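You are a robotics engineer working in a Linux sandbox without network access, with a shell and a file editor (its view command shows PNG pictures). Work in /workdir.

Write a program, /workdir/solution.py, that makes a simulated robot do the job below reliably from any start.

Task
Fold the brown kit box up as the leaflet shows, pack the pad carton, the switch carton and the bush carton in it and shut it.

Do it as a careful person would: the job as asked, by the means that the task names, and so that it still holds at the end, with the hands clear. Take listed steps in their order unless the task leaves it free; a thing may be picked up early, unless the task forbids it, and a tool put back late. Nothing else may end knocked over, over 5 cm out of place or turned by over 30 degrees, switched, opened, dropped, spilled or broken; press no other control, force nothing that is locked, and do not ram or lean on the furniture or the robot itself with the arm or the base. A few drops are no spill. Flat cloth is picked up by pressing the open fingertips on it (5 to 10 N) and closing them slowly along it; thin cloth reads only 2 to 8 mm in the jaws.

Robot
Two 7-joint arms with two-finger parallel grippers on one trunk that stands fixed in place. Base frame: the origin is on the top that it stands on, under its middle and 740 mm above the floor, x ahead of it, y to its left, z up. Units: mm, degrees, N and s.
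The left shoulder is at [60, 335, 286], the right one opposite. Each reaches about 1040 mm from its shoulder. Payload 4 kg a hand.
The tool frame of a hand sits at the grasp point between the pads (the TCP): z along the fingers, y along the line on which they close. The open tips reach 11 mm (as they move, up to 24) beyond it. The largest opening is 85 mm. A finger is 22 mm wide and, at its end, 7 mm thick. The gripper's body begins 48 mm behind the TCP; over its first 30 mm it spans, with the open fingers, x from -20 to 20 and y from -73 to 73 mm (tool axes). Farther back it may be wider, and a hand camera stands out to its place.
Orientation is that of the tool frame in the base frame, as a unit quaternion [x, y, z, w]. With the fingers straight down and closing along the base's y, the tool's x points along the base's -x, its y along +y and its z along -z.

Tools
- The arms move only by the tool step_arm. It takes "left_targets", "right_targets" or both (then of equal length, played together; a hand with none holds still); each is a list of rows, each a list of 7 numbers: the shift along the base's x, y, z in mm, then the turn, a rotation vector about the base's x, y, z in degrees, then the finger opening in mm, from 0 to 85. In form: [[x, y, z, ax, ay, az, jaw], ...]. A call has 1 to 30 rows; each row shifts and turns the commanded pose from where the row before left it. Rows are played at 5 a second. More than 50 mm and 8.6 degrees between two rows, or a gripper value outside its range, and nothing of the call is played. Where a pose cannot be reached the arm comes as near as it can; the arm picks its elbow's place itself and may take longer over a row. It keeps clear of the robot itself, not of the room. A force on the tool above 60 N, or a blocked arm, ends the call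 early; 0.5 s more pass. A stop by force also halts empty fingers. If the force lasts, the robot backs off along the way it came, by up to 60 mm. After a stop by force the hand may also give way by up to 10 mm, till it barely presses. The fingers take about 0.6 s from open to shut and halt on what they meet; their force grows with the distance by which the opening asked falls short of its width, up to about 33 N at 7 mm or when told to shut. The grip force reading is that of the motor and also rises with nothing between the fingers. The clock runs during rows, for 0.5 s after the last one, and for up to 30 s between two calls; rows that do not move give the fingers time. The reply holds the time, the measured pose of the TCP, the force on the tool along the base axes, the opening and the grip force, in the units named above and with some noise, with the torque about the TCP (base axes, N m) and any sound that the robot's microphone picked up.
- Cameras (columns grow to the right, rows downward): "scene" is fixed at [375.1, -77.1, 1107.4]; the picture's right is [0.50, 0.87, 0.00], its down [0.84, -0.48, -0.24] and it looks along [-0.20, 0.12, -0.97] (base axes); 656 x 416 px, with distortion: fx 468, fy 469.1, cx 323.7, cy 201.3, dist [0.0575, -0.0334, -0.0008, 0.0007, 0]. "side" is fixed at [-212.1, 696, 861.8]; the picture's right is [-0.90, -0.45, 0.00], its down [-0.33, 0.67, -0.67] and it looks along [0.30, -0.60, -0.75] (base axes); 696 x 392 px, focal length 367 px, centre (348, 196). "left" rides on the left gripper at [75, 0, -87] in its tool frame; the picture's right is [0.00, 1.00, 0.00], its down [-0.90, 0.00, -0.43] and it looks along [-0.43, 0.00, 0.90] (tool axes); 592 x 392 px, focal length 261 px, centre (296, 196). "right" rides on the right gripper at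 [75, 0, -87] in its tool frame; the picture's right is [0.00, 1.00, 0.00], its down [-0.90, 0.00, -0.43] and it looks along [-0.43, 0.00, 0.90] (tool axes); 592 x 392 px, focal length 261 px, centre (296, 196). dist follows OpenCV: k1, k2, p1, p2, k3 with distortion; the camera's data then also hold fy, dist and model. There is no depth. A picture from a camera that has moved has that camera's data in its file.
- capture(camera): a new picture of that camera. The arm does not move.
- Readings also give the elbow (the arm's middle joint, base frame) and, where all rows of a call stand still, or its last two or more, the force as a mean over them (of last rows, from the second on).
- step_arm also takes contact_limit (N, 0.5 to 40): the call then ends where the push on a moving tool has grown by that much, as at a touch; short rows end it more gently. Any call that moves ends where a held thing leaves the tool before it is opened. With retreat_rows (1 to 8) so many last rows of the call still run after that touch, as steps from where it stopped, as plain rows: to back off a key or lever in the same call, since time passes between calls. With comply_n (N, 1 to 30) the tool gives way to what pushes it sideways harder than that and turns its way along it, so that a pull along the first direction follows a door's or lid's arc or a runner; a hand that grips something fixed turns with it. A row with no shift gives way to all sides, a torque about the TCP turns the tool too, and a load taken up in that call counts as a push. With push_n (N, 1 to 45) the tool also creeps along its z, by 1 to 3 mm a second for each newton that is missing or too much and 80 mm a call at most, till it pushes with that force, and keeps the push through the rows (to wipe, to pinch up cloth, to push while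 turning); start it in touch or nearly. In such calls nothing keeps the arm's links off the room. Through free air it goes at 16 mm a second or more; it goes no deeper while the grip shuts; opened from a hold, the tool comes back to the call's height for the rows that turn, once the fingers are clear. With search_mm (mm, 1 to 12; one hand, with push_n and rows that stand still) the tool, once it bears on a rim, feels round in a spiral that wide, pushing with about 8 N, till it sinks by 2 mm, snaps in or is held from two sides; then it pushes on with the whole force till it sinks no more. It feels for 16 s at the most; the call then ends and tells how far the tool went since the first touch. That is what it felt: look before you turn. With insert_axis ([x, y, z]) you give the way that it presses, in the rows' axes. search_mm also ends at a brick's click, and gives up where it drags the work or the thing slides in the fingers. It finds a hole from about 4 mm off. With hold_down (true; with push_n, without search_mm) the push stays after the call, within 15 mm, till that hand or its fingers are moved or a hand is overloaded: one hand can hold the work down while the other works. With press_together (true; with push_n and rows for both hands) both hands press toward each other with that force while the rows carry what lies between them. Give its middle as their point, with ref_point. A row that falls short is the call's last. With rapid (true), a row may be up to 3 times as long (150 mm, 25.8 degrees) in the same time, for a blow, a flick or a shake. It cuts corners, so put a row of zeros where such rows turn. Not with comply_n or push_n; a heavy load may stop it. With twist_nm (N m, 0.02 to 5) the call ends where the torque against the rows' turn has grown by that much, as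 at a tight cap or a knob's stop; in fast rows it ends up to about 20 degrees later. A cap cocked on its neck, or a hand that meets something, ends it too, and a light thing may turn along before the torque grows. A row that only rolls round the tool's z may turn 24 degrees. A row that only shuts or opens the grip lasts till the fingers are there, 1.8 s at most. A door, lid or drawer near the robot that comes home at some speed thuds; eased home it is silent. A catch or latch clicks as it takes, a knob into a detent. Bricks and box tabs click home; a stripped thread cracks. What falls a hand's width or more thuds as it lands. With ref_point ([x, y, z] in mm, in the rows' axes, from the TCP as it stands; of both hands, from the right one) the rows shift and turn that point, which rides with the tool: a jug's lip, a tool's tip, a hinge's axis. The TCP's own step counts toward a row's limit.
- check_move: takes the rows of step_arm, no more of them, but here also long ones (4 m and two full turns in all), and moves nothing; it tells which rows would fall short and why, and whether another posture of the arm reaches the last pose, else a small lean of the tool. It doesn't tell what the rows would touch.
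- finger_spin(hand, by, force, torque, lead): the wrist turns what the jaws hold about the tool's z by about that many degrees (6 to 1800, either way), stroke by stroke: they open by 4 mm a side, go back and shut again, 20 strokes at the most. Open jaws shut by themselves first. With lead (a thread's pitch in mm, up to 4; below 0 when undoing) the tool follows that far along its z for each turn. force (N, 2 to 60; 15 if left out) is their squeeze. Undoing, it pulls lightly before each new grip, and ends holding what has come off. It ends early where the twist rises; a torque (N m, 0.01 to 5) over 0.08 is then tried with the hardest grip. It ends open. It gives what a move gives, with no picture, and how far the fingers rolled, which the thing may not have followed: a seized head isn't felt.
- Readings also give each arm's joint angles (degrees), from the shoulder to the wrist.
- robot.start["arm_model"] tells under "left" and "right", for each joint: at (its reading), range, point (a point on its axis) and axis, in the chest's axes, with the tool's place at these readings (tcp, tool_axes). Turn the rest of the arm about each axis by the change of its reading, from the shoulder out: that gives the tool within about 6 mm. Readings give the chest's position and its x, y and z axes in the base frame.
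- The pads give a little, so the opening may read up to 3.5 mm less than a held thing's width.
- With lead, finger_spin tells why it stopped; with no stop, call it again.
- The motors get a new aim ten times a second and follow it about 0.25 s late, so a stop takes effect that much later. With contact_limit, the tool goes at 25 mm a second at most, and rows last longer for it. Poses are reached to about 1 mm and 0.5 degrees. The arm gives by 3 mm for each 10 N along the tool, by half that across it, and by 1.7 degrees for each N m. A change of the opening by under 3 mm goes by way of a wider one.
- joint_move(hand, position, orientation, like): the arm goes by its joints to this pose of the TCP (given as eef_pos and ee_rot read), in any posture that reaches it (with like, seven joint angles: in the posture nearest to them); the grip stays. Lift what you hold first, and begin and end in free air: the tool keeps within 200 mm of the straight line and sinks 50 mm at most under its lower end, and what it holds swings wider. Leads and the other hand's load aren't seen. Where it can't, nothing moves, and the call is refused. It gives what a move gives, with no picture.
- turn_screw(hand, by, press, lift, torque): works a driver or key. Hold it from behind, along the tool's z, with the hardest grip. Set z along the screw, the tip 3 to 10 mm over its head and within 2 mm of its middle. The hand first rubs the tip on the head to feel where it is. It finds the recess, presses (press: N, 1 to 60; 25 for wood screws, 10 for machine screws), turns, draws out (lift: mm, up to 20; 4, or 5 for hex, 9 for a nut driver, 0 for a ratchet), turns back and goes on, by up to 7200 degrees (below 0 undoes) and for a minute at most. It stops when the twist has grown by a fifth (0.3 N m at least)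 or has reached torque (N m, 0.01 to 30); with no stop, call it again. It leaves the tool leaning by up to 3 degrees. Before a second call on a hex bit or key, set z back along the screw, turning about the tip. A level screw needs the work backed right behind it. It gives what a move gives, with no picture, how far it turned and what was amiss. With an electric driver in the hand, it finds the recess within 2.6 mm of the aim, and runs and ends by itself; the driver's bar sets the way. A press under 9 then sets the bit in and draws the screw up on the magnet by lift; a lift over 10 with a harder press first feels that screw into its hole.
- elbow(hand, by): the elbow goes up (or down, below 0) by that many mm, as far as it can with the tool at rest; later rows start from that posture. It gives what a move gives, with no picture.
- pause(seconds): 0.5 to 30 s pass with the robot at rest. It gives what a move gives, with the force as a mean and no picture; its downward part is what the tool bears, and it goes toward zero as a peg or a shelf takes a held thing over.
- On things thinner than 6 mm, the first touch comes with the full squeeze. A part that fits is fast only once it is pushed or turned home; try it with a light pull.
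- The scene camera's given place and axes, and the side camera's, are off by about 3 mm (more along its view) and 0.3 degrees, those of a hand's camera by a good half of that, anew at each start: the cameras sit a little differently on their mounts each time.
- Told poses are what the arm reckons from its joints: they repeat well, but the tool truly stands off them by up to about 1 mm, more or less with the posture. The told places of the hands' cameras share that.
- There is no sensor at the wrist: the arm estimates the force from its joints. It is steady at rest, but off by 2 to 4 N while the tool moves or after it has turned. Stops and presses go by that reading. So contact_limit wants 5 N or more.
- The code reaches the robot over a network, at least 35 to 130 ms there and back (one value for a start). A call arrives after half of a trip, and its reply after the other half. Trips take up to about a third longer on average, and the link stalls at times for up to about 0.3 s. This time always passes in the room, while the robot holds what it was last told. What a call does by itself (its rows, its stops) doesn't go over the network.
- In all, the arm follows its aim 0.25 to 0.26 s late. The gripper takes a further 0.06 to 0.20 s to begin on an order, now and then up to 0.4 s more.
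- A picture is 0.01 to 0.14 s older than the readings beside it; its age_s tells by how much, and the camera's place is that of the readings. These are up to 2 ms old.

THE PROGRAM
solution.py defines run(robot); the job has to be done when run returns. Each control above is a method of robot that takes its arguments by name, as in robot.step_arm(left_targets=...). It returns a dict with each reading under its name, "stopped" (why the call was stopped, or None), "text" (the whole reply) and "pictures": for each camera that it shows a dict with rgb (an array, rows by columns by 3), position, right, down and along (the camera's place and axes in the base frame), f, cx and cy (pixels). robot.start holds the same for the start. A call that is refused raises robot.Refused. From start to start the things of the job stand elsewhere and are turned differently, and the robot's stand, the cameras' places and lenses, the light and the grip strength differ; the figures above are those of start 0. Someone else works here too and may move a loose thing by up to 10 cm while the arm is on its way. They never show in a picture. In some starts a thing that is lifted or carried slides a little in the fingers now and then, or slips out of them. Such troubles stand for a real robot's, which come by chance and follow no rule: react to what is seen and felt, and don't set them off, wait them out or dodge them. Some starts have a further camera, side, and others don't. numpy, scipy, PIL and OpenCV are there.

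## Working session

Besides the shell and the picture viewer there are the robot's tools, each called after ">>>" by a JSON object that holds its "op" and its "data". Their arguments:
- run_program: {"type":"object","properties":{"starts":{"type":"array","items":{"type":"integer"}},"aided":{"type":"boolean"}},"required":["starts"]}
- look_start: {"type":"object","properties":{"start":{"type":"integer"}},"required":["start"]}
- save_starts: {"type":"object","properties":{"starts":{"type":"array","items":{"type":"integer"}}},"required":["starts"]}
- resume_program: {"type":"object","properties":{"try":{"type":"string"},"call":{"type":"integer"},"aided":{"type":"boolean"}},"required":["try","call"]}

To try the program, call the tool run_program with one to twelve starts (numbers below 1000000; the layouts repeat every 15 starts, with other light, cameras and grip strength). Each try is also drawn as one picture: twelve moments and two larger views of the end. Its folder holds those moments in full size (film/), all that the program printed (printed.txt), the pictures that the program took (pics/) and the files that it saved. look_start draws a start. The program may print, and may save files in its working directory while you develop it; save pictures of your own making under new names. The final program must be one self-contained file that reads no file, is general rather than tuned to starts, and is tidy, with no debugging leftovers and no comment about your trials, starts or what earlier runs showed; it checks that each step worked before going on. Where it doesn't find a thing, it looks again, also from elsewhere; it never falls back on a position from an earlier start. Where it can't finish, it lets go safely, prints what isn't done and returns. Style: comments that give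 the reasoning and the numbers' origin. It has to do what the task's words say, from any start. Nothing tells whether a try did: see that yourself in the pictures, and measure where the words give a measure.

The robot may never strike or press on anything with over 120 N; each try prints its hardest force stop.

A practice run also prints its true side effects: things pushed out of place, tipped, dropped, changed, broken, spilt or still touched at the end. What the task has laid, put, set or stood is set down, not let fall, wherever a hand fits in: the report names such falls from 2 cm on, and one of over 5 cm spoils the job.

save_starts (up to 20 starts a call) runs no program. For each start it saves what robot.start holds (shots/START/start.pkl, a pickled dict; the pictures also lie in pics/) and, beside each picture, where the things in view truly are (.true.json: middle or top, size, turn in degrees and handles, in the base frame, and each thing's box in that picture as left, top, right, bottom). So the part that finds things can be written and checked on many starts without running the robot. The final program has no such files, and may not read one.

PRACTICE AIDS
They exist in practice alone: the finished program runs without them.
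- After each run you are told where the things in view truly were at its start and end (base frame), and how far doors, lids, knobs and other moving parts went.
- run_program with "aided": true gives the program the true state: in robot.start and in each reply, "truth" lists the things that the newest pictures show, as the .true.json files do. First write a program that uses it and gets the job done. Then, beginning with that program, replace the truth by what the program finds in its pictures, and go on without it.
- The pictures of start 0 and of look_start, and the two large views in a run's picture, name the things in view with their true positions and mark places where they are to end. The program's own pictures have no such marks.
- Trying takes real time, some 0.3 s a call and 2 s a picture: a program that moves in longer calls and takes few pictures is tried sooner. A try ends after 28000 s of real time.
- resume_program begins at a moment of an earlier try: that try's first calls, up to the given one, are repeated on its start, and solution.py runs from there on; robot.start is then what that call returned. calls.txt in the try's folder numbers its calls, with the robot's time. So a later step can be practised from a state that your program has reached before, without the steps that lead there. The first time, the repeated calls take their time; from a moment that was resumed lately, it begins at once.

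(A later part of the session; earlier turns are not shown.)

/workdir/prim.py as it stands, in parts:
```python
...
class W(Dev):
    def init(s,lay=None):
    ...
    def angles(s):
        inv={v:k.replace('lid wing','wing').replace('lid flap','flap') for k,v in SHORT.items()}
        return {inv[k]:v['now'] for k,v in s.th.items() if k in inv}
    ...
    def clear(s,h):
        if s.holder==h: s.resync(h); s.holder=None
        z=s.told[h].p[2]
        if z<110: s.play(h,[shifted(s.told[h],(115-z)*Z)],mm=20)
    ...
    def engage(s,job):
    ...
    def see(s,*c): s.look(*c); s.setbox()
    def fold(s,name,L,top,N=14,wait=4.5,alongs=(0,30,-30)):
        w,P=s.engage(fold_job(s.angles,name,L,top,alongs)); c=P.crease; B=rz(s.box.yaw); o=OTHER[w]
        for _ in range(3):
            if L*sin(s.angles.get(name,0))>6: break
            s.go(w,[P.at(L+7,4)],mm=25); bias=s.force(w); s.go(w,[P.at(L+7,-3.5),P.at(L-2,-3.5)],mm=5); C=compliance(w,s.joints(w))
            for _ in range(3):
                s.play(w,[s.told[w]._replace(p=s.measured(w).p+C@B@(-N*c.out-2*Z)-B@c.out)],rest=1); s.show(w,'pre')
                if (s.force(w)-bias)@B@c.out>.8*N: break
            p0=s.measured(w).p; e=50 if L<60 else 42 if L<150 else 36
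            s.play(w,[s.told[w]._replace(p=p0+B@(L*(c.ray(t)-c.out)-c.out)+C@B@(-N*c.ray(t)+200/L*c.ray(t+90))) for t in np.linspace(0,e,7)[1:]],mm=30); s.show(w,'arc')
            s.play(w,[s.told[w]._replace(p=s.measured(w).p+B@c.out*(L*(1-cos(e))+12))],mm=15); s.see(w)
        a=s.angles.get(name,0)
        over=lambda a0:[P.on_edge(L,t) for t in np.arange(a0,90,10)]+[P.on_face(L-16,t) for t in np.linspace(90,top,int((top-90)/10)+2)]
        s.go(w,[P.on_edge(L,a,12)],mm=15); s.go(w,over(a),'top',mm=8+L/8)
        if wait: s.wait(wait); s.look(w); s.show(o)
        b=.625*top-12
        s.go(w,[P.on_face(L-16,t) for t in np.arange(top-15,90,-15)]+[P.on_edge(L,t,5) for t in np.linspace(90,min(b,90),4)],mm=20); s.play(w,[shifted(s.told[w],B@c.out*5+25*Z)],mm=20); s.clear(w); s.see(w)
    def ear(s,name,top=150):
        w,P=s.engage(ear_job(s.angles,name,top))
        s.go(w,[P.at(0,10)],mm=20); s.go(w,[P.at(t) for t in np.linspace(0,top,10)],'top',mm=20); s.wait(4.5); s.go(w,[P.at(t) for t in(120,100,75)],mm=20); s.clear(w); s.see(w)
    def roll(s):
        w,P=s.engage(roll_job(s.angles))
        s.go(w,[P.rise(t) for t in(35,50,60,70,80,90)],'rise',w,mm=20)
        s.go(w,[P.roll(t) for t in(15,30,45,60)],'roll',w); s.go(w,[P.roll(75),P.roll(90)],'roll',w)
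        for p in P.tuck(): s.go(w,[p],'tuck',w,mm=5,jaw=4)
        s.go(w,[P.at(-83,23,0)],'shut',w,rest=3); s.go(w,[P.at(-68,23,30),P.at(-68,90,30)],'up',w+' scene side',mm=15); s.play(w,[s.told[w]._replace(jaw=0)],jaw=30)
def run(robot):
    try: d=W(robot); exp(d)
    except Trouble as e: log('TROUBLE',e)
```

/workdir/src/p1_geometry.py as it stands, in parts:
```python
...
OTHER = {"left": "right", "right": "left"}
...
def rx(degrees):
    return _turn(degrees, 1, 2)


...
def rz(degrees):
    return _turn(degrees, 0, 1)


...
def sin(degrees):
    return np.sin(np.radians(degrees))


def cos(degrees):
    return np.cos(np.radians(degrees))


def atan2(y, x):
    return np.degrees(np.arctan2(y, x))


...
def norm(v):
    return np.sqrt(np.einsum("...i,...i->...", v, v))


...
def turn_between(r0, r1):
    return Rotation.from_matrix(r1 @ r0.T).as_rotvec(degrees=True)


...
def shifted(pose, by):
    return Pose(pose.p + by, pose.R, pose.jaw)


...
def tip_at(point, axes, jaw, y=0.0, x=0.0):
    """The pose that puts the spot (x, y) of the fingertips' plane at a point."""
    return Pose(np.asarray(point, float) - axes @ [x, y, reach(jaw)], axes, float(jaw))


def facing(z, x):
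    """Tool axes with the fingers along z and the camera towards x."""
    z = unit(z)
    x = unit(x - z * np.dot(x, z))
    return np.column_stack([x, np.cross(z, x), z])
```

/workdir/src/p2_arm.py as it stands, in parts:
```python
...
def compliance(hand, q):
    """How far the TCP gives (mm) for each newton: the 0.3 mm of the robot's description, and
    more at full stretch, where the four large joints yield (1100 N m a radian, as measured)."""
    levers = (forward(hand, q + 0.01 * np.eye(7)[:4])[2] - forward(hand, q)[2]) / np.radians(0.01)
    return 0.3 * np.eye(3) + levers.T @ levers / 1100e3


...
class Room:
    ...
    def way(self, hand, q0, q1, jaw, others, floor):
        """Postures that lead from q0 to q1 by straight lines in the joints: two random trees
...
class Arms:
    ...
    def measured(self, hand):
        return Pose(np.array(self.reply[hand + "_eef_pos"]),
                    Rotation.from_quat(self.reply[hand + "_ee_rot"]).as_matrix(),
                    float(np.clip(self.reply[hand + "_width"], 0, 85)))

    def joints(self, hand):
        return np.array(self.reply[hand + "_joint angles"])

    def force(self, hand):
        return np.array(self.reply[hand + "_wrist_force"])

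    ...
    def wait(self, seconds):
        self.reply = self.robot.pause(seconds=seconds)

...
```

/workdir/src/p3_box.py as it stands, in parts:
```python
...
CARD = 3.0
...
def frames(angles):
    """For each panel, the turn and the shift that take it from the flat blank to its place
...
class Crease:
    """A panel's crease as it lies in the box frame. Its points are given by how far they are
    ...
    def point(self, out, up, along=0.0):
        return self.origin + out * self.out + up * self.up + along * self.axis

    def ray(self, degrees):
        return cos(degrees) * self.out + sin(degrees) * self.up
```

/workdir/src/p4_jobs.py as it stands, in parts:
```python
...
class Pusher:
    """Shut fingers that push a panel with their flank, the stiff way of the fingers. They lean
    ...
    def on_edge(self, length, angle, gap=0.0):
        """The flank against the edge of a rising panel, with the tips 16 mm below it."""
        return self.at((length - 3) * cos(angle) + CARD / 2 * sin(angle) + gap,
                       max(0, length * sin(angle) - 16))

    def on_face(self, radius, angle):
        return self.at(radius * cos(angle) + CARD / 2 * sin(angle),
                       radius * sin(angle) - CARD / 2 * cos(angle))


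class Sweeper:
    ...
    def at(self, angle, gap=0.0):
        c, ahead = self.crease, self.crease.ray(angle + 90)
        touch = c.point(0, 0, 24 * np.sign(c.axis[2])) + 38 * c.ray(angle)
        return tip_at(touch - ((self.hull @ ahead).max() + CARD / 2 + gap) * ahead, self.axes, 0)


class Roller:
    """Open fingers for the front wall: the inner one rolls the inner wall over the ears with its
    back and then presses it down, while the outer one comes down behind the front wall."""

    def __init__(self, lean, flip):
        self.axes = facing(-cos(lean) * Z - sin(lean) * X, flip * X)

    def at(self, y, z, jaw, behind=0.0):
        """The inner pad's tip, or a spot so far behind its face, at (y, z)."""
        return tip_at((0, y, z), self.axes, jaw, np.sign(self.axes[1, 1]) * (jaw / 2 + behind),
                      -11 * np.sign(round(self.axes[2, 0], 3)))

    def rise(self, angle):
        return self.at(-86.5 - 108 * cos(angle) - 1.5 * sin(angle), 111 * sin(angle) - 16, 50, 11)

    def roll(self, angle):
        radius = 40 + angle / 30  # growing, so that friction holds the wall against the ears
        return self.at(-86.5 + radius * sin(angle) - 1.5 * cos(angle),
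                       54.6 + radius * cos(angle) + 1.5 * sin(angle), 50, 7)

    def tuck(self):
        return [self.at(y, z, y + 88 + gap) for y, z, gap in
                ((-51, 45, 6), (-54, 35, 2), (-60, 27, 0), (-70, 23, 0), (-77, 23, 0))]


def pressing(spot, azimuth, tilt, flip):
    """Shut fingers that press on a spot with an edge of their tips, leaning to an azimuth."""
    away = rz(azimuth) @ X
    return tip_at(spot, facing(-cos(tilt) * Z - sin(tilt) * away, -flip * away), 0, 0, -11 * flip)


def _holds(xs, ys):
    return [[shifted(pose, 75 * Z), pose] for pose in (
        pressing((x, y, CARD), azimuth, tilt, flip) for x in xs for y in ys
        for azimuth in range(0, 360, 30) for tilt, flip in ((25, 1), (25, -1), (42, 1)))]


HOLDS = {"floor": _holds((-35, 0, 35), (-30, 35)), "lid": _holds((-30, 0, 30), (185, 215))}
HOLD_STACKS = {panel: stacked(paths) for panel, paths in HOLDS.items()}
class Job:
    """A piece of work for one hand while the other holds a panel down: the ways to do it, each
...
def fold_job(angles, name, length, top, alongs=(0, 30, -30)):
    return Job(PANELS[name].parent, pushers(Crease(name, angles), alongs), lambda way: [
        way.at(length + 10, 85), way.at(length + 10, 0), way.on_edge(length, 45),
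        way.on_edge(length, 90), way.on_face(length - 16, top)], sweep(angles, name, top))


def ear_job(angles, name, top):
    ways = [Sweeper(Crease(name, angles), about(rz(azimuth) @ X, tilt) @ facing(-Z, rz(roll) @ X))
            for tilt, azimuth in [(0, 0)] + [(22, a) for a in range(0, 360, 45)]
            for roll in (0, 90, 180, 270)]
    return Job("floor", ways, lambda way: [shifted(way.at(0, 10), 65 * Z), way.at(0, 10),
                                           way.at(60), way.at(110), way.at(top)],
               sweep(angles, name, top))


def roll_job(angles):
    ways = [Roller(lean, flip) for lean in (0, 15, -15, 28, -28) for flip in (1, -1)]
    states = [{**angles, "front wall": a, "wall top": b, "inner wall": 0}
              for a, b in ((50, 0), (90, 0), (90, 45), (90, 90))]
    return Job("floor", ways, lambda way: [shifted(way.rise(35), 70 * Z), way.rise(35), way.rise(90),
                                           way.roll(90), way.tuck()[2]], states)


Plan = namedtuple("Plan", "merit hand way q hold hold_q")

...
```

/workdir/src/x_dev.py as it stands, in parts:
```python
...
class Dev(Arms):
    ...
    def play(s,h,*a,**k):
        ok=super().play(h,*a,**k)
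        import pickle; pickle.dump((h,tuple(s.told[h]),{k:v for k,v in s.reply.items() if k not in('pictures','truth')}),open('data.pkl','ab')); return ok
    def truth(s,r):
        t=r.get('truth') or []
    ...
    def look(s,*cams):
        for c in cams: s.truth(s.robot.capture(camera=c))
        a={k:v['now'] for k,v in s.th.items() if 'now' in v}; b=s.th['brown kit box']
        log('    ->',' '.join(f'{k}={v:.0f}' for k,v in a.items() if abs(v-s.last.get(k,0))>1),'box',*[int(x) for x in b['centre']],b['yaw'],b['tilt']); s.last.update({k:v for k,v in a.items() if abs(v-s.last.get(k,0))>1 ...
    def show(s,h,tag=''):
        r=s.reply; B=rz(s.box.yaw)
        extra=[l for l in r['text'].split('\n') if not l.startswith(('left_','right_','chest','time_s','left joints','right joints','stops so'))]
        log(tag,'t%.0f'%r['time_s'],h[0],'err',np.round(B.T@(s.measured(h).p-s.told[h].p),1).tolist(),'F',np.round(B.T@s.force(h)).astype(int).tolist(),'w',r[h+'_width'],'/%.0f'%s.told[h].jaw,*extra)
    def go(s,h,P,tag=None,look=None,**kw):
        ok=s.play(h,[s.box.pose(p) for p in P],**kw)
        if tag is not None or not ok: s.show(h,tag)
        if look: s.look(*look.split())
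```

```bash
cd /workdir && python3 - <<'E'
import re
s=open('src/p4_jobs.py').read()
a=s.index('class Roller:'); b=s.index('def pressing')
s=s[:a]+'''class Roller:
    """Shut fingers for the front wall. One flank pushes it up and the inner wall over the ears;
    the other then draws the inner wall down and back, with the ears as its backstop."""

    def __init__(self, along, lean, flip):
        self.along, self.lean, self.flip = along, lean, flip

    def at(self, y, z, flank, tilt=4):
        axes = rx(-tilt) @ facing(-cos(self.lean) * Z - sin(self.lean) * X, self.flip * Y)
        return tip_at((self.along, y, z), axes, 0, -7 * np.sign(round(axes[2, 1], 3)),
                      11 * flank * self.flip)

    def rise(self, angle):
        return self.at(-86.5 - 108 * cos(angle) - 1.5 * sin(angle), 111 * sin(angle) - 16, 1)

    def roll(self):
        return [self.at(-86.5 + r * sin(a) - 1.5 * cos(a), 54.6 + r * cos(a) + 1.5 * sin(a), 1)
                for a, r in ((20, 42), (40, 44), (60, 48), (75, 54), (90, 62))]

    def tuck(self):
        return [self.at(-80 + r * sin(a) - 1.5 * cos(a), 56 + r * cos(a) + 1.5 * sin(a), -1, tilt)
                for a, r, tilt in ((105, 37, 4), (120, 38, 4), (135, 39, 4), (150, 41, 6),
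                                   (165, 43, 9), (180, 45, 12))]


'''+s[b:]
a=s.index('def roll_job'); b=s.index('Plan = ')
s=s[:a]+'''def roll_job(angles):
    ways = [Roller(0, lean, flip) for lean in (0, 15, -15, 28, -28) for flip in (1, -1)]
    states = [{**angles, "front wall": a, "wall top": b, "inner wall": 0}
              for a, b in ((50, 0), (90, 0), (90, 45), (90, 90))]
    return Job("floor", ways, lambda way: [shifted(way.rise(35), 70 * Z), way.rise(35), way.rise(90),
                                           way.roll()[-1], way.tuck()[-1]], states)


'''+s[b:]
s=s.replace('_holds((-35, 0, 35), (-30, 35))','_holds((-40, 0, 40), (-30, 50))')
open('src/p4_jobs.py','w').write(s)
s=open('prim.py').read()
a=s.index("        s.go(w,[P.roll(t) for t in(15"); b=s.index('def run(robot)')
s=s[:a]+'''        s.go(w,P.roll()[:3],'roll',w); s.go(w,P.roll()[3:],'roll',w)
        for p in P.tuck(): s.go(w,[p],'tuck',w,mm=5,rest=1)
        s.go(w,[P.at(-84,7,-1,12)],'home',w,rest=3); s.go(w,[P.at(-60,15,-1,12),P.at(-60,90,-1,4)],'up',w+' scene side',mm=15)
'''+s[b:]
open('prim.py','w').write(s)
E
cat > e.py <<'E'
def exp(d):
    d.init(19)
    d.roll()
E
./build src/x_dev.py prim.py e.py
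```

```text
(no output)
```

>>> {"op": "resume_program", "data": {"try": "019_start19", "call": 107, "aided": true}}

```text
start 19: the program ran to its end; ended at 243 s after 41 calls; force stops 5, the hardest at 75 N; side effects: kit box is still touched; kit box back is still touched; picture: runs/020_start19/film.png
truly, at the start (base frame, mm): brown kit box middle [264.0, 379.0, 2.0], turned 112.0 degrees; pad carton middle [474.0, 504.0, 10.0], turned 115.0 degrees; brown kit box inside top [263.0, 378.0, 3.0], turned 112.0 degrees; switch carton middle [526.0, 617.0, 13.0], turned 127.0 degrees; bush carton middle [427.0, 650.0, 10.0], turned -18.0 degrees; leaflet middle [483.0, 125.0, 133.0], turned -148.0 degrees; brown kit box inner wall middle [424.0, 445.0, 2.0], turned to -0.0 degrees (shut 90.0, open 0.0); brown kit box wall top middle [397.0, 434.0, 2.0], turned to -0.0 degrees (shut 90.0, open 0.0); brown kit box front wall middle [369.0, 422.0, 2.0], turned to -0.0 degrees (shut 90.0, open 0.0); brown kit box right front ear middle [322.0, 536.0, 2.0], turned to -0.0 degrees (shut 90.0, open 0.0); brown kit box left front ear middle [415.0, 308.0, 2.0], turned to -0.0 degrees (shut 90.0, open 0.0); brown kit box left side middle [311.0, 265.0, 2.0], turned to 0.0 degrees (shut 90.0, open 0.0); brown kit box right side middle [218.0, 493.0, 2.0], turned to 0.0 degrees (shut 90.0, open 0.0); brown kit box left back ear middle [207.0, 223.0, 2.0], turned to 0.0 degrees (shut 90.0, open 0.0); brown kit box left lid wing middle [100.0, 189.0, 2.0], turned to 0.0 degrees (shut 90.0, open 0.0); brown kit box back wall middle [160.0, 336.0, 2.0], turned to -0.0 degrees (shut 90.0, open 0.0)
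truly, at the end (base frame, mm): brown kit box middle [296.0, 384.0, 2.0], turned 110.0 degrees; pad carton middle [474.0, 504.0, 10.0], turned 115.0 degrees; brown kit box inside top [294.0, 383.0, 3.0], turned 110.0 degrees; switch carton middle [526.0, 617.0, 13.0], turned 127.0 degrees; bush carton middle [427.0, 650.0, 10.0], turned -18.0 degrees; brown kit box back wall middle [189.0, 344.0, 2.0], turned to 0.1 degrees (shut 90.0, open 0.0); brown kit box left back ear middle [227.0, 248.0, 27.0], turned to -8.5 degrees (shut 90.0, open 0.0); brown kit box inner wall middle [394.0, 420.0, 71.0], turned to 51.6 degrees (shut 90.0, open 0.0); brown kit box right back ear middle [154.0, 442.0, 27.0], turned to -8.5 degrees (shut 90.0, open 0.0); brown kit box wall top middle [407.0, 426.0, 47.0], turned to 21.9 degrees (shut 90.0, open 0.0); brown kit box left side middle [330.0, 291.0, 28.0], turned to 83.7 degrees (shut 90.0, open 0.0); brown kit box front wall middle [392.0, 420.0, 23.0], turned to 53.1 degrees (shut 90.0, open 0.0); brown kit box left front ear middle [402.0, 348.0, 31.0], turned to 82.8 degrees (shut 90.0, open 0.0); brown kit box lid middle [88.0, 307.0, 2.0], turned to -0.2 degrees (shut 90.0, open 0.0); brown kit box right front ear middle [352.0, 480.0, 31.0], turned to 84.2 degrees (shut 90.0, open 0.0); brown kit box right side middle [261.0, 477.0, 28.0], turned to 83.7 degrees (shut 90.0, open 0.0)
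truly, parts that move: brown kit box inner wall turns from 90 (shut) to 0 (open) degrees: -0 at the start, -0 to 92.3 on the way, 51.6 at the end; brown kit box wall top turns from 90 (shut) to 0 (open) degrees: -0 at the start, -0 to 40.6 on the way, 21.9 at the end; brown kit box front wall turns from 90 (shut) to 0 (open) degrees: -0 at the start, -0.1 to 95.6 on the way, 53.1 at the end; brown kit box right front ear turns from 90 (shut) to 0 (open) degrees: -0 at the start, -0 to 125.7 on the way, 84.2 at the end; brown kit box left front ear turns from 90 (shut) to 0 (open) degrees: -0 at the start, -0 to 118.7 on the way, 82.8 at the end; brown kit box left side turns from 90 (shut) to 0 (open) degrees: 0 at the start, 0 to 83.8 on the way, 83.7 at the end; brown kit box right side turns from 90 (shut) to 0 (open) degrees: 0 at the start, 0 to 83.7 on the way, 83.7 at the end; brown kit box left back ear turns from 90 (shut) to 0 (open) degrees: 0 at the start, -8.6 to 0 on the way, -8.5 at the end
```

```bash
cd /workdir && ./lg | cut -c1-220
```

```text
    -> sideL=78 inner=4 bearL=-8 top=14 fearL=82 front=33 sideR=77 bearR=-8 fearR=84 box 263 371 2 110.0 0
plan 0.05 left 9 122 [-29.0, 42.0, -55.0, 108.0, 58.0, 78.0, -74.0] [64.0, 57.0, -43.0, 90.0, 100.0, 53.0, -107.0]
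hold t216 r err [6.0, -3.6, 25.9] F [-4, 2, 31] w 0.0 /0
    ->  box 263 371 1 110.0 0
rise t224 l err [1.0, 0.0, 0.2] F [0, -3, -1] w 0.0 /0
    -> inner=7 top=22 fearL=86 front=77 fearR=86 box 263 371 1 110.0 0
roll t226 l err [0.8, -1.2, 1.3] F [0, -5, 0] w 0.0 /0
    -> inner=14 top=36 fearL=113 front=94 fearR=111 box 263 371 1 110.0 0
roll t228 l err [0.3, -5.8, 6.5] F [-1, -15, 15] w 0.0 /0
    -> inner=37 top=41 fearL=118 front=96 fearR=125 box 263 371 1 110.0 0
tuck t229 l err [0.2, -7.5, 12.2] F [0, -20, 30] w 0.0 /0
    -> inner=50 top=34 fearR=124 box 263 371 1 110.0 0
tuck t231 l err [0.0, -5.7, 19.1] F [-1, -12, 52] w 0.0 /0
    -> sideL=79 inner=56 top=31 sideR=79 box 263 371 1 110.0 0
tuck t232 l err [0.0, 0.0, 0.0] F [-2, 1, 7] w 0.0 /0 stopped in row 3 (left hand): the force on the tool passed its limit at 66 N (the readings are from after the stop); the commanded pose is now the measured one
    -> inner=52 top=35 fearL=116 front=94 fearR=117 box 262 371 2 110.0 0
tuck t234 l err [0.0, 0.0, 0.0] F [-3, 1, 7] w 0.0 /0 stopped in row 6 (left hand): the force on the tool passed its limit at 68 N (the readings are from after the stop); the commanded pose is now the measured one
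    -> sideL=81 inner=56 fearL=112 sideR=81 fearR=111 box 262 371 2 110.0 0
tuck t236 l err [0.0, 0.0, 0.0] F [-2, -1, 1] w 0.0 /0 stopped in row 6 (left hand): the force on the tool passed its limit at 75 N (the readings are from after the stop); the commanded pose is now the measured one
    -> inner=60 top=38 fearL=95 front=91 fearR=95 box 263 371 2 110.0 0
tuck t238 l err [0.0, 0.0, 0.0] F [-3, 0, 4] w 0.0 /0 stopped in row 11 (left hand): the force on the tool passed its limit at 68 N (the readings are from after the stop); the commanded pose is now the measured one
    -> sideL=84 inner=92 top=35 fearL=89 front=88 sideR=84 fearR=89 box 272 376 2 110.0 0
home t240 l err [0.0, 0.0, 0.0] F [-2, -1, -1] w 0.0 /0 stopped in row 5 (left hand): the force on the tool passed its limit at 73 N (the readings are from after the stop); the commanded pose is now the measured one
    -> inner=52 top=22 fearL=83 front=53 fearR=84 box 296 384 2 110.0 0
up t242 l err [-0.5, -0.5, -0.3] F [-1, 0, -1] w 0.0 /0
    ->  box 296 384 2 110.0 0
```

```bash
cd /workdir && python3 - <<'E'
s=open('src/p4_jobs.py').read()
a=s.index('    def roll(self):'); b=s.index('def pressing')
s=s[:a]+'''    def roll(self):
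        return [self.at(y, z, 1) for y, z in ((-72, 97), (-60, 91), (-52, 80), (-50, 68), (-49, 57))]

    def tuck(self):
        return [self.at(y, z, -1, tilt) for y, z, tilt in (
            (-60, 50, 4), (-49, 38, 4), (-51, 29, 4), (-58, 21, 6), (-67, 15, 9), (-78, 11, 12))]


'''+s[b:]
s=s.replace('way.roll()[-1], way.tuck()[-1]','way.tuck()[1], way.tuck()[-1]')
open('src/p4_jobs.py','w').write(s)
s=open('prim.py').read()
a=s.index("        s.go(w,P.roll()[:3]"); b=s.index('        s.go(w,[P.at(-84')
s=s[:a]+'''        for p in P.roll()+P.tuck():
            if not s.go(w,[p],'tuck',w,mm=5,contact_limit=25): return
'''+s[b:]
open('prim.py','w').write(s)
s=open('src/x_dev.py').read()
s+="        return ok\n"
open('src/x_dev.py','w').write(s)
E
./build src/x_dev.py prim.py e.py
```

```text
(no output)
```

>>> {"op": "resume_program", "data": {"try": "019_start19", "call": 107, "aided": true}}

```text
start 19: the program ran to its end; ended at 244 s after 47 calls; force stops 0; side effects: kit box is still touched; picture: runs/021_start19/film.png
truly, at the start (base frame, mm): brown kit box middle [264.0, 379.0, 2.0], turned 112.0 degrees; pad carton middle [474.0, 504.0, 10.0], turned 115.0 degrees; brown kit box inside top [263.0, 378.0, 3.0], turned 112.0 degrees; switch carton middle [526.0, 617.0, 13.0], turned 127.0 degrees; bush carton middle [427.0, 650.0, 10.0], turned -18.0 degrees; leaflet middle [483.0, 125.0, 133.0], turned -148.0 degrees; brown kit box inner wall middle [424.0, 445.0, 2.0], turned to -0.0 degrees (shut 90.0, open 0.0); brown kit box wall top middle [397.0, 434.0, 2.0], turned to -0.0 degrees (shut 90.0, open 0.0); brown kit box front wall middle [369.0, 422.0, 2.0], turned to -0.0 degrees (shut 90.0, open 0.0); brown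 kit box right front ear middle [322.0, 536.0, 2.0], turned to -0.0 degrees (shut 90.0, open 0.0); brown kit box left front ear middle [415.0, 308.0, 2.0], turned to -0.0 degrees (shut 90.0, open 0.0); brown kit box left side middle [311.0, 265.0, 2.0], turned to 0.0 degrees (shut 90.0, open 0.0); brown kit box right side middle [218.0, 493.0, 2.0], turned to 0.0 degrees (shut 90.0, open 0.0); brown kit box left back ear middle [207.0, 223.0, 2.0], turned to 0.0 degrees (shut 90.0, open 0.0); brown kit box left lid wing middle [100.0, 189.0, 2.0], turned to 0.0 degrees (shut 90.0, open 0.0); brown kit box back wall middle [160.0, 336.0, 2.0], turned to -0.0 degrees (shut 90.0, open 0.0)
truly, at the end (base frame, mm): brown kit box middle [266.0, 373.0, 1.0], turned 111.0 degrees; pad carton middle [474.0, 504.0, 10.0], turned 115.0 degrees; brown kit box inside top [264.0, 372.0, 3.0], turned 111.0 degrees; switch carton middle [526.0, 617.0, 13.0], turned 127.0 degrees; bush carton middle [427.0, 650.0, 10.0], turned -18.0 degrees; brown kit box back wall middle [160.0, 333.0, 2.0], turned to 0.3 degrees (shut 90.0, open 0.0); brown kit box inner wall middle [359.0, 408.0, 65.0], turned to 65.7 degrees (shut 90.0, open 0.0); brown kit box right side middle [230.0, 466.0, 28.0], turned to 83.7 degrees (shut 90.0, open 0.0); brown kit box right back ear middle [124.0, 430.0, 27.0], turned to -8.5 degrees (shut 90.0, open 0.0); brown kit box wall top middle [378.0, 416.0, 47.0], turned to 26.7 degrees (shut 90.0, open 0.0); brown kit box front wall middle [362.0, 410.0, 23.0], turned to 51.7 degrees (shut 90.0, open 0.0); brown kit box left front ear middle [372.0, 338.0, 31.0], turned to 82.4 degrees (shut 90.0, open 0.0); brown kit box right front ear middle [321.0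, 469.0, 31.0], turned to 84.2 degrees (shut 90.0, open 0.0); brown kit box left side middle [301.0, 280.0, 28.0], turned to 83.7 degrees (shut 90.0, open 0.0); brown kit box left back ear middle [197.0, 236.0, 27.0], turned to -8.5 degrees (shut 90.0, open 0.0); brown kit box lid middle [59.0, 295.0, 2.0], turned to -0.3 degrees (shut 90.0, open 0.0)
truly, parts that move: brown kit box inner wall turns from 90 (shut) to 0 (open) degrees: -0 at the start, -0 to 120.9 on the way, 65.7 at the end; brown kit box wall top turns from 90 (shut) to 0 (open) degrees: -0 at the start, -0 to 57.1 on the way, 26.7 at the end; brown kit box front wall turns from 90 (shut) to 0 (open) degrees: -0 at the start, -0 to 91.9 on the way, 51.7 at the end; brown kit box right front ear turns from 90 (shut) to 0 (open) degrees: -0 at the start, -0 to 98 on the way, 84.2 at the end; brown kit box left front ear turns from 90 (shut) to 0 (open) degrees: -0 at the start, -0 to 98.3 on the way, 82.4 at the end; brown kit box left side turns from 90 (shut) to 0 (open) degrees: 0 at the start, 0 to 87.7 on the way, 83.7 at the end; brown kit box right side turns from 90 (shut) to 0 (open) degrees: 0 at the start, 0 to 87.7 on the way, 83.7 at the end; brown kit box left back ear turns from 90 (shut) to 0 (open) degrees: 0 at the start, -8.5 to 0 on the way, -8.5 at the end
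```

```bash
cd /workdir && ./lg | cut -c1-220 | sed 's/box 263 371 1 110.0 0//'
```

```text
    -> sideL=78 inner=4 bearL=-8 top=14 fearL=82 front=33 sideR=77 bearR=-8 fearR=84 box 263 371 2 110.0 0
plan 0.04 left 9 197 [-29.0, 42.0, -55.0, 108.0, 58.0, 78.0, -74.0] [78.0, 48.0, 0.0, 91.0, 72.0, -1.0, -71.0]
hold t216 r err [6.7, -4.2, 26.0] F [-3, 0, 30] w 0.0 /0
    ->  
rise t225 l err [-0.3, -0.3, 0.3] F [0, -2, -2] w 0.0 /0
    -> inner=6 top=21 fearL=86 front=78 fearR=86 
tuck t226 l err [-0.1, 0.2, -0.3] F [1, -3, 0] w 0.0 /0
    -> fearL=89 front=87 fearR=89 
tuck t228 l err [-0.5, 0.3, 0.0] F [-1, -1, 3] w 0.0 /0
    -> inner=9 top=26 fearL=95 front=91 fearR=96 
tuck t229 l err [-0.6, -0.1, 1.4] F [0, -1, 5] w 0.0 /0
    -> inner=18 top=32 fearL=98 fearR=98 
tuck t230 l err [-0.5, 0.6, 2.1] F [-1, 1, 8] w 0.0 /0
    -> inner=43 top=27 fearL=97 fearR=97 
tuck t232 l err [-0.6, 0.3, 2.5] F [0, 0, 6] w 0.0 /0
    -> inner=67 top=22 fearL=95 sideR=79 fearR=95 
tuck t233 l err [-1.1, -5.1, 7.2] F [1, -8, 19] w 0.0 /0
    -> sideL=79 inner=71 top=23 
tuck t235 l err [-0.5, -4.6, 11.0] F [0, -7, 28] w 0.0 /0
    -> sideL=80 inner=93 top=16 fearL=92 sideR=80 fearR=92 
tuck t236 l err [-0.6, -2.0, 13.8] F [-1, -1, 38] w 0.0 /0
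    -> sideL=82 inner=98 top=20 
tuck t237 l err [-0.7, 1.4, 15.1] F [-4, 8, 44] w 0.0 /0
    -> sideL=83 inner=104 top=26 fearL=89 front=89 sideR=83 fearR=89 
tuck t239 l err [-0.7, 6.5, 14.8] F [-2, 18, 41] w 0.0 /0
    -> sideL=84 inner=108 top=34 sideR=84 box 263 372 1 110.0 0
tuck t240 l err [0.8, 9.1, 10.8] F [-3, 23, 33] w 0.0 /0
    -> sideL=86 inner=112 top=45 sideR=86 box 265 373 1 111.0 0
home t242 l err [0.7, 2.4, -0.1] F [1, 4, 2] w 0.0 /0
    -> sideL=88 inner=121 top=57 front=90 sideR=88 box 266 373 1 111.0 0
up t244 l err [0.3, 0.0, -0.1] F [0, 0, -2] w 0.0 /0
    -> sideL=84 inner=66 top=27 fearL=82 front=52 sideR=84 fearR=84 box 266 373 1 111.0 0
```

```bash
cd /workdir
python3 - <<'E'
s=open('src/p4_jobs.py').read()
a=s.index('    def roll(self):'); b=s.index('    def tuck')
s=s[:a]+'''    def roll(self):
        return [self.at(y, z, 1) for y, z in ((-78, 84), (-68, 79), (-59, 71), (-52, 64), (-45, 57))]

'''+s[b:]
s=s.replace('(-60, 50, 4), (-49, 38, 4)','(-56, 50, 4), (-48, 39, 4)')
open('src/p4_jobs.py','w').write(s)
E
cat > e.py <<'E'
def exp(d):
    d.init()
    d.fold('left side',53.2,165); d.fold('right side',53.2,172)
    d.ear('left front ear',152); d.ear('right front ear',152)
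    d.fold('front wall',111,90,N=8,wait=0,alongs=(45,)); d.roll()
E
./build src/x_dev.py prim.py e.py
```

```text
(no output)
```

>>> {"op": "run_program", "data": {"starts": [19], "aided": true}}

```text
start 19: the program ran to its end; ended at 232 s after 125 calls; force stops 0; side effects: kit box is still touched; picture: runs/022_start19/film.png
truly, at the start (base frame, mm): brown kit box middle [264.0, 379.0, 2.0], turned 112.0 degrees; pad carton middle [474.0, 504.0, 10.0], turned 115.0 degrees; brown kit box inside top [263.0, 378.0, 3.0], turned 112.0 degrees; switch carton middle [526.0, 617.0, 13.0], turned 127.0 degrees; bush carton middle [427.0, 650.0, 10.0], turned -18.0 degrees; leaflet middle [483.0, 125.0, 133.0], turned -148.0 degrees; brown kit box inner wall middle [424.0, 445.0, 2.0], turned to -0.0 degrees (shut 90.0, open 0.0); brown kit box wall top middle [397.0, 434.0, 2.0], turned to -0.0 degrees (shut 90.0, open 0.0); brown kit box front wall middle [369.0, 422.0, 2.0], turned to -0.0 degrees (shut 90.0, open 0.0); brown kit box right front ear middle [322.0, 536.0, 2.0], turned to -0.0 degrees (shut 90.0, open 0.0); brown kit box left front ear middle [415.0, 308.0, 2.0], turned to -0.0 degrees (shut 90.0, open 0.0); brown kit box left side middle [311.0, 265.0, 2.0], turned to 0.0 degrees (shut 90.0, open 0.0); brown kit box right side middle [218.0, 493.0, 2.0], turned to 0.0 degrees (shut 90.0, open 0.0); brown kit box left back ear middle [207.0, 223.0, 2.0], turned to 0.0 degrees (shut 90.0, open 0.0); brown kit box left lid wing middle [100.0, 189.0, 2.0], turned to 0.0 degrees (shut 90.0, open 0.0); brown kit box back wall middle [160.0, 336.0, 2.0], turned to -0.0 degrees (shut 90.0, open 0.0)
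truly, at the end (base frame, mm): brown kit box middle [237.0, 360.0, 1.0], turned 104.0 degrees; pad carton middle [474.0, 504.0, 10.0], turned 115.0 degrees; brown kit box inside top [236.0, 359.0, 3.0], turned 104.0 degrees; switch carton middle [526.0, 617.0, 13.0], turned 127.0 degrees; bush carton middle [427.0, 650.0, 10.0], turned -18.0 degrees; brown kit box back wall middle [127.0, 333.0, 2.0], turned to 0.3 degrees (shut 90.0, open 0.0); brown kit box left side middle [260.0, 265.0, 28.0], turned to 89.0 degrees (shut 90.0, open 0.0); brown kit box left back ear middle [158.0, 226.0, 28.0], turned to -30.0 degrees (shut 90.0, open 0.0); brown kit box inner wall middle [404.0, 400.0, 11.0], turned to -1.0 degrees (shut 90.0, open 0.0); brown kit box left front ear middle [370.0, 290.0, 28.0], turned to -4.8 degrees (shut 90.0, open 0.0); brown kit box wall top middle [376.0, 394.0, 3.0], turned to 17.7 degrees (shut 90.0, open 0.0); brown kit box front wall middle [348.0, 387.0, 2.0], turned to 0.1 degrees (shut 90.0, open 0.0); brown kit box right side middle [215.0, 453.0, 28.0], turned to 92.1 degrees (shut 90.0, open 0.0); brown kit box right back ear middle [108.0, 446.0, 29.0], turned to -40.0 degrees (shut 90.0, open 0.0); brown kit box lid middle [22.0, 307.0, 2.0], turned to -0.3 degrees (shut 90.0, open 0.0); brown kit box right front ear middle [323.0, 483.0, 28.0], turned to -8.7 degrees (shut 90.0, open 0.0)
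truly, parts that move: brown kit box inner wall turns from 90 (shut) to 0 (open) degrees: -0 at the start, -1.4 to 1.1 on the way, -1 at the end; brown kit box wall top turns from 90 (shut) to 0 (open) degrees: -0 at the start, -0 to 17.7 on the way, 17.7 at the end; brown kit box front wall turns from 90 (shut) to 0 (open) degrees: -0 at the start, -4.9 to 0.9 on the way, 0.1 at the end; brown kit box right front ear turns from 90 (shut) to 0 (open) degrees: -0 at the start, -75 to -0 on the way, -8.7 at the end; brown kit box left front ear turns from 90 (shut) to 0 (open) degrees: -0 at the start, -61.7 to 6.7 on the way, -4.8 at the end; brown kit box left side turns from 90 (shut) to 0 (open) degrees: 0 at the start, 0 to 155.9 on the way, 89 at the end; brown kit box right side turns from 90 (shut) to 0 (open) degrees: 0 at the start, 0 to 159.9 on the way, 92.1 at the end; brown kit box left back ear turns from 90 (shut) to 0 (open) degrees: 0 at the start, -61.7 to 0 on the way, -30 at the end
```

```bash
cd /workdir && ./lg | cut -c1-200 | sed 's/box 2.*//' | grep -v '^ *-> *$'
```

```text
plan 1.0 right 2 146 [87.0, 55.0, 43.0, 66.0, 148.0, -73.0, 65.0] [-66.0, 34.0, 0.0, 129.0, 144.0, -55.0, -15.0]
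hold t23 l err [-1.0, 0.2, 11.3] F [0, -3, 30] w 0.0 /0
pre t38 r err [-10.6, -2.7, -0.8] F [-15, 1, 6] w 0.0 /0
arc t39 r err [-8.3, -1.3, 3.0] F [-16, 4, 9] w 0.0 /0
    -> sideL=20 
top t46 r err [-4.3, -0.4, 11.7] F [-16, 7, 21] w 0.0 /0
    -> fearL=-62 sideL=156 bearL=-62 
 t51 l err [0.3, 0.1, 11.4] F [2, -3, 31] w 0.0 /0
    -> fearL=-30 sideL=89 bearL=-30 
plan 0.99 left 6 55 [-89.0, 37.0, -64.0, 127.0, 44.0, 61.0, -117.0] [89.0, 55.0, 44.0, 77.0, 113.0, -59.0, 85.0]
hold t78 r err [5.5, -4.0, 25.7] F [-3, 3, 34] w 0.0 /0
pre t89 l err [6.8, -0.5, 1.0] F [15, -1, 0] w 0.0 /0
arc t91 l err [5.1, -1.6, 3.8] F [11, -1, 6] w 0.0 /0
    -> sideR=22 
top t98 l err [3.4, -1.1, 12.3] F [8, -2, 32] w 0.0 /0
    -> fearR=-75 sideR=160 bearR=-75 
 t103 r err [5.1, -4.6, 25.5] F [-4, 3, 34] w 0.0 /0
    -> fearR=-40 sideR=92 bearR=-40 
plan 1.0 left 4 198 [-32.0, 48.0, -49.0, 96.0, 24.0, 71.0, -135.0] [57.0, 63.0, -40.0, 57.0, 26.0, 48.0, 25.0]
hold t128 r err [6.1, -3.7, 25.8] F [-3, 2, 27] w 0.0 /0
top t140 l err [-5.9, -21.3, 12.2] F [-8, -30, 23] w 0.0 /0
    -> fearL=-5 
plan 0.96 left 4 57 [-57.0, 46.0, -51.0, 102.0, 35.0, 75.0, -108.0] [49.0, 58.0, -42.0, 71.0, 18.0, 47.0, 48.0]
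hold t159 r err [6.0, -1.9, 23.6] F [-4, 2, 32] w 0.0 /0
top t169 l err [-0.2, -0.6, -0.1] F [-1, 0, -2] w 0.0 /0
    -> fearR=-9 
plan 0.91 left 0 55 [-45.0, 40.0, -59.0, 115.0, 48.0, 49.0, -54.0] [97.0, 52.0, 46.0, 85.0, 111.0, -52.0, 78.0]
hold t196 r err [5.7, -3.4, 24.8] F [-5, 0, 34] w 0.0 /0
pre t206 l err [0.1, -6.2, 2.2] F [-2, -13, -1] w 0.0 /0
arc t209 l err [0.2, 0.1, -0.2] F [-2, -2, 0] w 0.0 /0
    -> inner=-1 top=6 
pre t214 l err [-0.0, -6.1, 2.0] F [0, -11, 0] w 0.0 /0
arc t215 l err [-0.1, 0.3, 0.1] F [-1, -1, -2] w 0.0 /0
    -> top=8 
pre t221 l err [-0.1, -6.2, 2.2] F [0, -12, 0] w 0.0 /0
arc t222 l err [-0.0, 0.2, 0.1] F [-1, -1, -2] w 0.0 /0
top t228 l err [0.3, 0.6, -0.2] F [-2, -2, -2] w 0.0 /0
    -> top=18 
TROUBLE no plan
```

```bash
cd /workdir
python3 - <<'E'
s=open('src/p4_jobs.py').read()
s=s.replace('''    def rise(self, angle):
        return self.at(-86.5 - 108 * cos(angle) - 1.5 * sin(angle), 111 * sin(angle) - 16, 1)
''','''    def rise(self, angle, chord):
        return self.at(-86.5 - chord * cos(angle) - 1.5 * sin(angle),
                       max(1.5, chord * sin(angle) - 14), 1)
''')
s=s.replace('''def roll_job(angles):
    ways = [Roller(0, lean, flip) for lean in (0, 15, -15, 28, -28) for flip in (1, -1)]''','''def roll_job(angles, alongs):
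    ways = [Roller(along, lean, flip)
            for lean in (0, 15, -15, 28, -28) for along in alongs for flip in (1, -1)]''')
s=s.replace('''[shifted(way.rise(35), 70 * Z), way.rise(35), way.rise(90),''','''[way.at(-208, 85, 1), way.at(-208, 2, 1), way.roll()[0],''')
s=s.replace('''        return tip_at(touch - ((self.hull @ ahead).max() + CARD / 2 + gap) * ahead, self.axes, 0)
''','''        return self.against(touch, ahead, gap)

    def against(self, touch, ahead, gap):
        return tip_at(touch - ((self.hull @ ahead).max() + CARD / 2 + gap) * ahead, self.axes, 0)

    def nudge(self):
        """Round the corner and against the side, which the ear's fold has pushed outward."""
        c = self.crease
        return [self.against(c.point(out, 0, 36 * np.sign(c.axis[2])), c.up, gap)
                for out, gap in ((40, 18), (-25, 18), (-25, -4), (-25, 12))]
''')
s=s.replace('''    return Job("floor", ways, lambda way: [shifted(way.at(0, 10), 65 * Z), way.at(0, 10),
                                           way.at(60), way.at(110), way.at(top)],''','''    now = angles[name]
    return Job("floor", ways, lambda way: [shifted(way.at(now, 10), 65 * Z), way.at(now, 10),
                                           way.at(60), way.at(110), way.at(top), way.nudge()[1]],''')
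open('src/p4_jobs.py','w').write(s)
s=open('prim.py').read()
a=s.index("    def fold(s"); b=s.index('def run(robot)')
s=s[:a]+'''    def lift(s,w,P,L,N=14,e=50):
        c=P.crease; B=rz(s.box.yaw)
        s.go(w,[P.at(L+7,4)],mm=25); bias=s.force(w); s.go(w,[P.at(L+7,-3.5),P.at(L-2,-3.5)],mm=5); C=compliance(w,s.joints(w))
        for _ in range(3):
            s.play(w,[s.told[w]._replace(p=s.measured(w).p+C@B@(-N*c.out-2*Z)-B@c.out)],rest=1)
            if (s.force(w)-bias)@B@c.out>.8*N: break
        s.show(w,'pre'); p0=s.measured(w).p
        s.play(w,[s.told[w]._replace(p=p0+B@(L*(c.ray(t)-c.out)-c.out)+C@B@(-N*c.ray(t)+200/L*c.ray(t+90))) for t in np.linspace(0,e,7)[1:]],mm=30); s.show(w,'arc'); s.look(w)
        s.play(w,[s.told[w]._replace(p=s.measured(w).p+B@c.out*(L*(1-cos(e))+12))],mm=15); s.see(w)
    def fold(s,name,L,top,N=14,wait=4.5,alongs=(0,30,-30)):
        w,P=s.engage(fold_job(s.angles,name,L,top,alongs)); c=P.crease; B=rz(s.box.yaw); o=OTHER[w]
        for _ in range(3):
            if L*sin(s.angles.get(name,0))>6: break
            s.lift(w,P,L,N)
        a=s.angles.get(name,0)
        over=lambda a0:[P.on_edge(L,t) for t in np.arange(a0,90,10)]+[P.on_face(L-16,t) for t in np.linspace(90,top,int((top-90)/10)+2)]
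        s.go(w,[P.on_edge(L,a,12)],mm=15); s.go(w,over(a),'top',mm=8+L/8)
        if wait: s.wait(wait); s.look(w)
        b=.625*top-12
        s.go(w,[P.on_face(L-16,t) for t in np.arange(top-15,90,-15)]+[P.on_edge(L,t,5) for t in np.linspace(90,min(b,90),4)],mm=20); s.play(w,[shifted(s.told[w],B@c.out*5+25*Z)],mm=20); s.clear(w); s.see(w)
    def ear(s,name,top=152,nudge=True):
        w,P=s.engage(ear_job(s.angles,name,top)); a=s.angles[name]
        s.go(w,[P.at(a,10)],mm=20); s.go(w,[P.at(t) for t in np.linspace(a,top,12)],'top',mm=20); s.wait(4.5); s.look(w); s.go(w,[P.at(t) for t in(120,100,75,60)],mm=20); s.look(w)
        if nudge: s.go(w,P.nudge(),mm=15)
        s.clear(w); s.see(w)
    def edge(s):
        R,t=frames(s.angles)['inner wall']; e=R@[0,-200.5,1.5]+t-[0,-86.5,1.5]; return atan2(e[2],-e[1]),norm(e)
    def roll(s,alongs=(-53,)):
        w,P=s.engage(roll_job(s.angles,alongs))
        Q=min((Pusher(Crease('wall top',{}),-P.along,l*P.lean,-P.flip) for l in(1,-1)),key=lambda q:norm(turn_between(q.axes,P.at(0,0,1).R)))
        for _ in range(3):
            if s.edge()[0]>8: break
            s.lift(w,Q,60.9)
        a,c=s.edge(); s.go(w,[P.rise(a,c+8)],mm=15)
        s.go(w,[P.rise(t,np.interp(t,[a,a+25,80],[c-4,c-9,c-11])) for t in np.linspace(a,85,9)],'rise',w,mm=20)
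        for p in P.roll()+P.tuck():
            if not s.go(w,[p],'tuck',w,mm=5,contact_limit=25): return
        s.go(w,[P.at(-84,5,-1,12)],'home',w,rest=3); s.go(w,[P.at(-60,15,-1,12),P.at(-60,90,-1,4)],'up',w+' scene side',mm=15)
'''+s[b:]
open('prim.py','w').write(s)
E
cat > e.py <<'E'
def exp(d):
    d.init()
    d.fold('left side',53.2,164); d.fold('right side',53.2,164)
    d.ear('left front ear'); d.ear('right front ear')
    d.roll()
E
./build src/x_dev.py prim.py e.py
cat > l2 <<'E'
#!/bin/bash
/workdir/lg $1 | cut -c1-220 | sed -E 's/box -?[0-9]+ .*//; s/ w 0.0 \/0//; s/^(plan [^[]*).*/\1/' | grep -v '^ *-> *$' | tr -d '\n' | sed -E 's/ +/ /g; s/(plan|tuck|rise|home)/\n\1/g; s/, /,/g'
E
chmod +x l2
```

```text
(no output)
```

>>> {"op": "run_program", "data": {"starts": [19], "aided": true}}

```text
start 19: the program ran to its end; ended at 248 s after 150 calls; force stops 0; side effects: kit box is still touched; picture: runs/023_start19/film.png
truly, at the start (base frame, mm): brown kit box middle [264.0, 379.0, 2.0], turned 112.0 degrees; pad carton middle [474.0, 504.0, 10.0], turned 115.0 degrees; brown kit box inside top [263.0, 378.0, 3.0], turned 112.0 degrees; switch carton middle [526.0, 617.0, 13.0], turned 127.0 degrees; bush carton middle [427.0, 650.0, 10.0], turned -18.0 degrees; leaflet middle [483.0, 125.0, 133.0], turned -148.0 degrees; brown kit box inner wall middle [424.0, 445.0, 2.0], turned to -0.0 degrees (shut 90.0, open 0.0); brown kit box wall top middle [397.0, 434.0, 2.0], turned to -0.0 degrees (shut 90.0, open 0.0); brown kit box front wall middle [369.0, 422.0, 2.0], turned to -0.0 degrees (shut 90.0, open 0.0); brown kit box right front ear middle [322.0, 536.0, 2.0], turned to -0.0 degrees (shut 90.0, open 0.0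); brown kit box left front ear middle [415.0, 308.0, 2.0], turned to -0.0 degrees (shut 90.0, open 0.0); brown kit box left side middle [311.0, 265.0, 2.0], turned to 0.0 degrees (shut 90.0, open 0.0); brown kit box right side middle [218.0, 493.0, 2.0], turned to 0.0 degrees (shut 90.0, open 0.0); brown kit box left back ear middle [207.0, 223.0, 2.0], turned to 0.0 degrees (shut 90.0, open 0.0); brown kit box left lid wing middle [100.0, 189.0, 2.0], turned to 0.0 degrees (shut 90.0, open 0.0); brown kit box back wall middle [160.0, 336.0, 2.0], turned to -0.0 degrees (shut 90.0, open 0.0)
truly, at the end (base frame, mm): brown kit box middle [265.0, 369.0, 1.0], turned 111.0 degrees; pad carton middle [474.0, 504.0, 10.0], turned 115.0 degrees; brown kit box inside top [263.0, 369.0, 3.0], turned 111.0 degrees; switch carton middle [526.0, 617.0, 13.0], turned 127.0 degrees; bush carton middle [427.0, 650.0, 10.0], turned -18.0 degrees; brown kit box back wall middle [159.0, 328.0, 2.0], turned to 0.2 degrees (shut 90.0, open 0.0); brown kit box right side middle [230.0, 459.0, 28.0], turned to 89.7 degrees (shut 90.0, open 0.0); brown kit box inner wall middle [355.0, 405.0, 66.0], turned to 33.0 degrees (shut 90.0, open 0.0); brown kit box right back ear middle [123.0, 434.0, 28.0], turned to -31.3 degrees (shut 90.0, open 0.0); brown kit box left front ear middle [368.0, 337.0, 28.0], turned to 86.7 degrees (shut 90.0, open 0.0); brown kit box left side middle [300.0, 279.0, 28.0], turned to 89.2 degrees (shut 90.0, open 0.0); brown kit box wall top middle [375.0, 412.0, 46.0], turned to 55.6 degrees (shut 90.0, open 0.0); brown kit box front wall middle [361.0, 407.0, 22.0], turned to 51.5 degrees (shut 90.0, open 0.0); brown kit box right front ear middle [319.0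, 463.0, 28.0], turned to 87.1 degrees (shut 90.0, open 0.0); brown kit box left back ear middle [204.0, 226.0, 28.0], turned to -29.5 degrees (shut 90.0, open 0.0); brown kit box lid middle [59.0, 289.0, 2.0], turned to -0.2 degrees (shut 90.0, open 0.0)
truly, parts that move: brown kit box inner wall turns from 90 (shut) to 0 (open) degrees: -0 at the start, -0 to 63.6 on the way, 33 at the end; brown kit box wall top turns from 90 (shut) to 0 (open) degrees: -0 at the start, -0 to 97.7 on the way, 55.6 at the end; brown kit box front wall turns from 90 (shut) to 0 (open) degrees: -0 at the start, -0.1 to 90.5 on the way, 51.5 at the end; brown kit box right front ear turns from 90 (shut) to 0 (open) degrees: -0 at the start, -62.2 to 146.4 on the way, 87.1 at the end; brown kit box left front ear turns from 90 (shut) to 0 (open) degrees: -0 at the start, -60.7 to 146.9 on the way, 86.7 at the end; brown kit box left side turns from 90 (shut) to 0 (open) degrees: 0 at the start, 0 to 155.6 on the way, 89.2 at the end; brown kit box right side turns from 90 (shut) to 0 (open) degrees: 0 at the start, 0 to 156 on the way, 89.7 at the end; brown kit box left back ear turns from 90 (shut) to 0 (open) degrees: 0 at the start, -60.6 to 0 on the way, -29.5 at the end
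```

```bash
cd /workdir && ./l2
```

```text
plan 1.0 right 2 146 hold t21 l err [-1.1,0.6,11.3] F [-1,-1,32]pre t36 r err [-10.2,-2.6,-0.4] F [-16,1,5]arc t38 r err [-8.6,-1.1,2.2] F [-15,4,7] -> sideL=48 -> sideL=20 top t45 r err [-4.8,-0.3,10.8] F [-18,7,21] -> fearL=-61 sideL=156 bearL=-61 -> fearL=-30 sideL=89 bearL=-30 
plan 1.0 left 9 55 hold t77 r err [5.2,-3.9,25.6] F [-4,2,34]pre t92 l err [7.3,-1.3,1.6] F [13,-1,3]arc t94 l err [6.2,-2.4,2.8] F [11,-3,6] -> sideR=50 -> sideR=21 top t100 l err [3.5,-0.5,8.7] F [9,2,23] -> fearR=-62 sideR=156 bearR=-62 -> fearR=-31 sideR=90 bearR=-31 
plan 1.0 left 4 198 hold t135 r err [6.0,-3.4,25.8] F [-4,3,29]top t148 l err [0.0,0.3,0.6] F [0,-1,-2] -> fearL=146 sideL=84 -> fearL=84 sideL=82 -> sideL=89 
plan 1.0 left 4 126 hold t172 r err [6.1,-3.9,25.6] F [-3,2,30]top t181 l err [0.2,-0.0,0.4] F [0,-1,-1] -> fearR=145 sideR=85 -> fearR=84 sideR=83 -> sideR=90 
plan 0.34 left 5 197 hold t212 r err [6.7,-3.5,26.0] F [-6,3,30]pre t222 l err [-1.4,-6.8,3.2] F [-3,-14,0]arc t223 l err [-2.0,-5.2,4.2] F [-4,-11,4] -> inner=34 top=20 -> inner=12 top=5 
rise t229 l err [-0.2,0.3,1.4] F [-1,-3,1] -> inner=34 top=21 front=62 fearR=86 fearL=87 sideL=87 sideR=87 
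tuck t230 l err [0.5,0.1,1.5] F [0,-2,4] -> inner=31 top=20 front=78 fearR=88 fearL=88 
tuck t232 l err [0.2,1.3,1.1] F [0,-2,2] -> inner=27 top=17 front=90 fearR=90 fearL=90 
tuck t233 l err [0.2,-1.1,1.8] F [0,-3,5] -> inner=33 top=28 
tuck t234 l err [0.2,-0.4,1.2] F [0,-3,3] -> top=44 
tuck t235 l err [0.9,-0.1,1.6] F [0,-3,3] -> top=55 
tuck t236 l err [0.6,0.2,2.1] F [-1,-1,5] -> top=67 
tuck t238 l err [0.7,0.5,1.7] F [0,-1,4] -> inner=32 top=82 sideL=89 sideR=89 
tuck t239 l err [0.8,1.9,1.1] F [0,0,4] -> top=95 
tuck t241 l err [0.9,2.4,1.4] F [-2,2,4] -> inner=44 top=98 sideL=90 sideR=90 
tuck t242 l err [0.7,2.7,0.9] F [2,5,3] -> inner=60 
tuck t243 l err [2.0,7.4,4.1] F [0,14,14] -> inner=62 
home t245 l err [3.0,9.3,8.3] F [0,19,27] -> inner=64 top=96 front=89 up t247 l err [0.7,0.5,0.4] F [0,-2,-2] -> inner=33 top=56 front=52 fearR=87 fearL=87 
```

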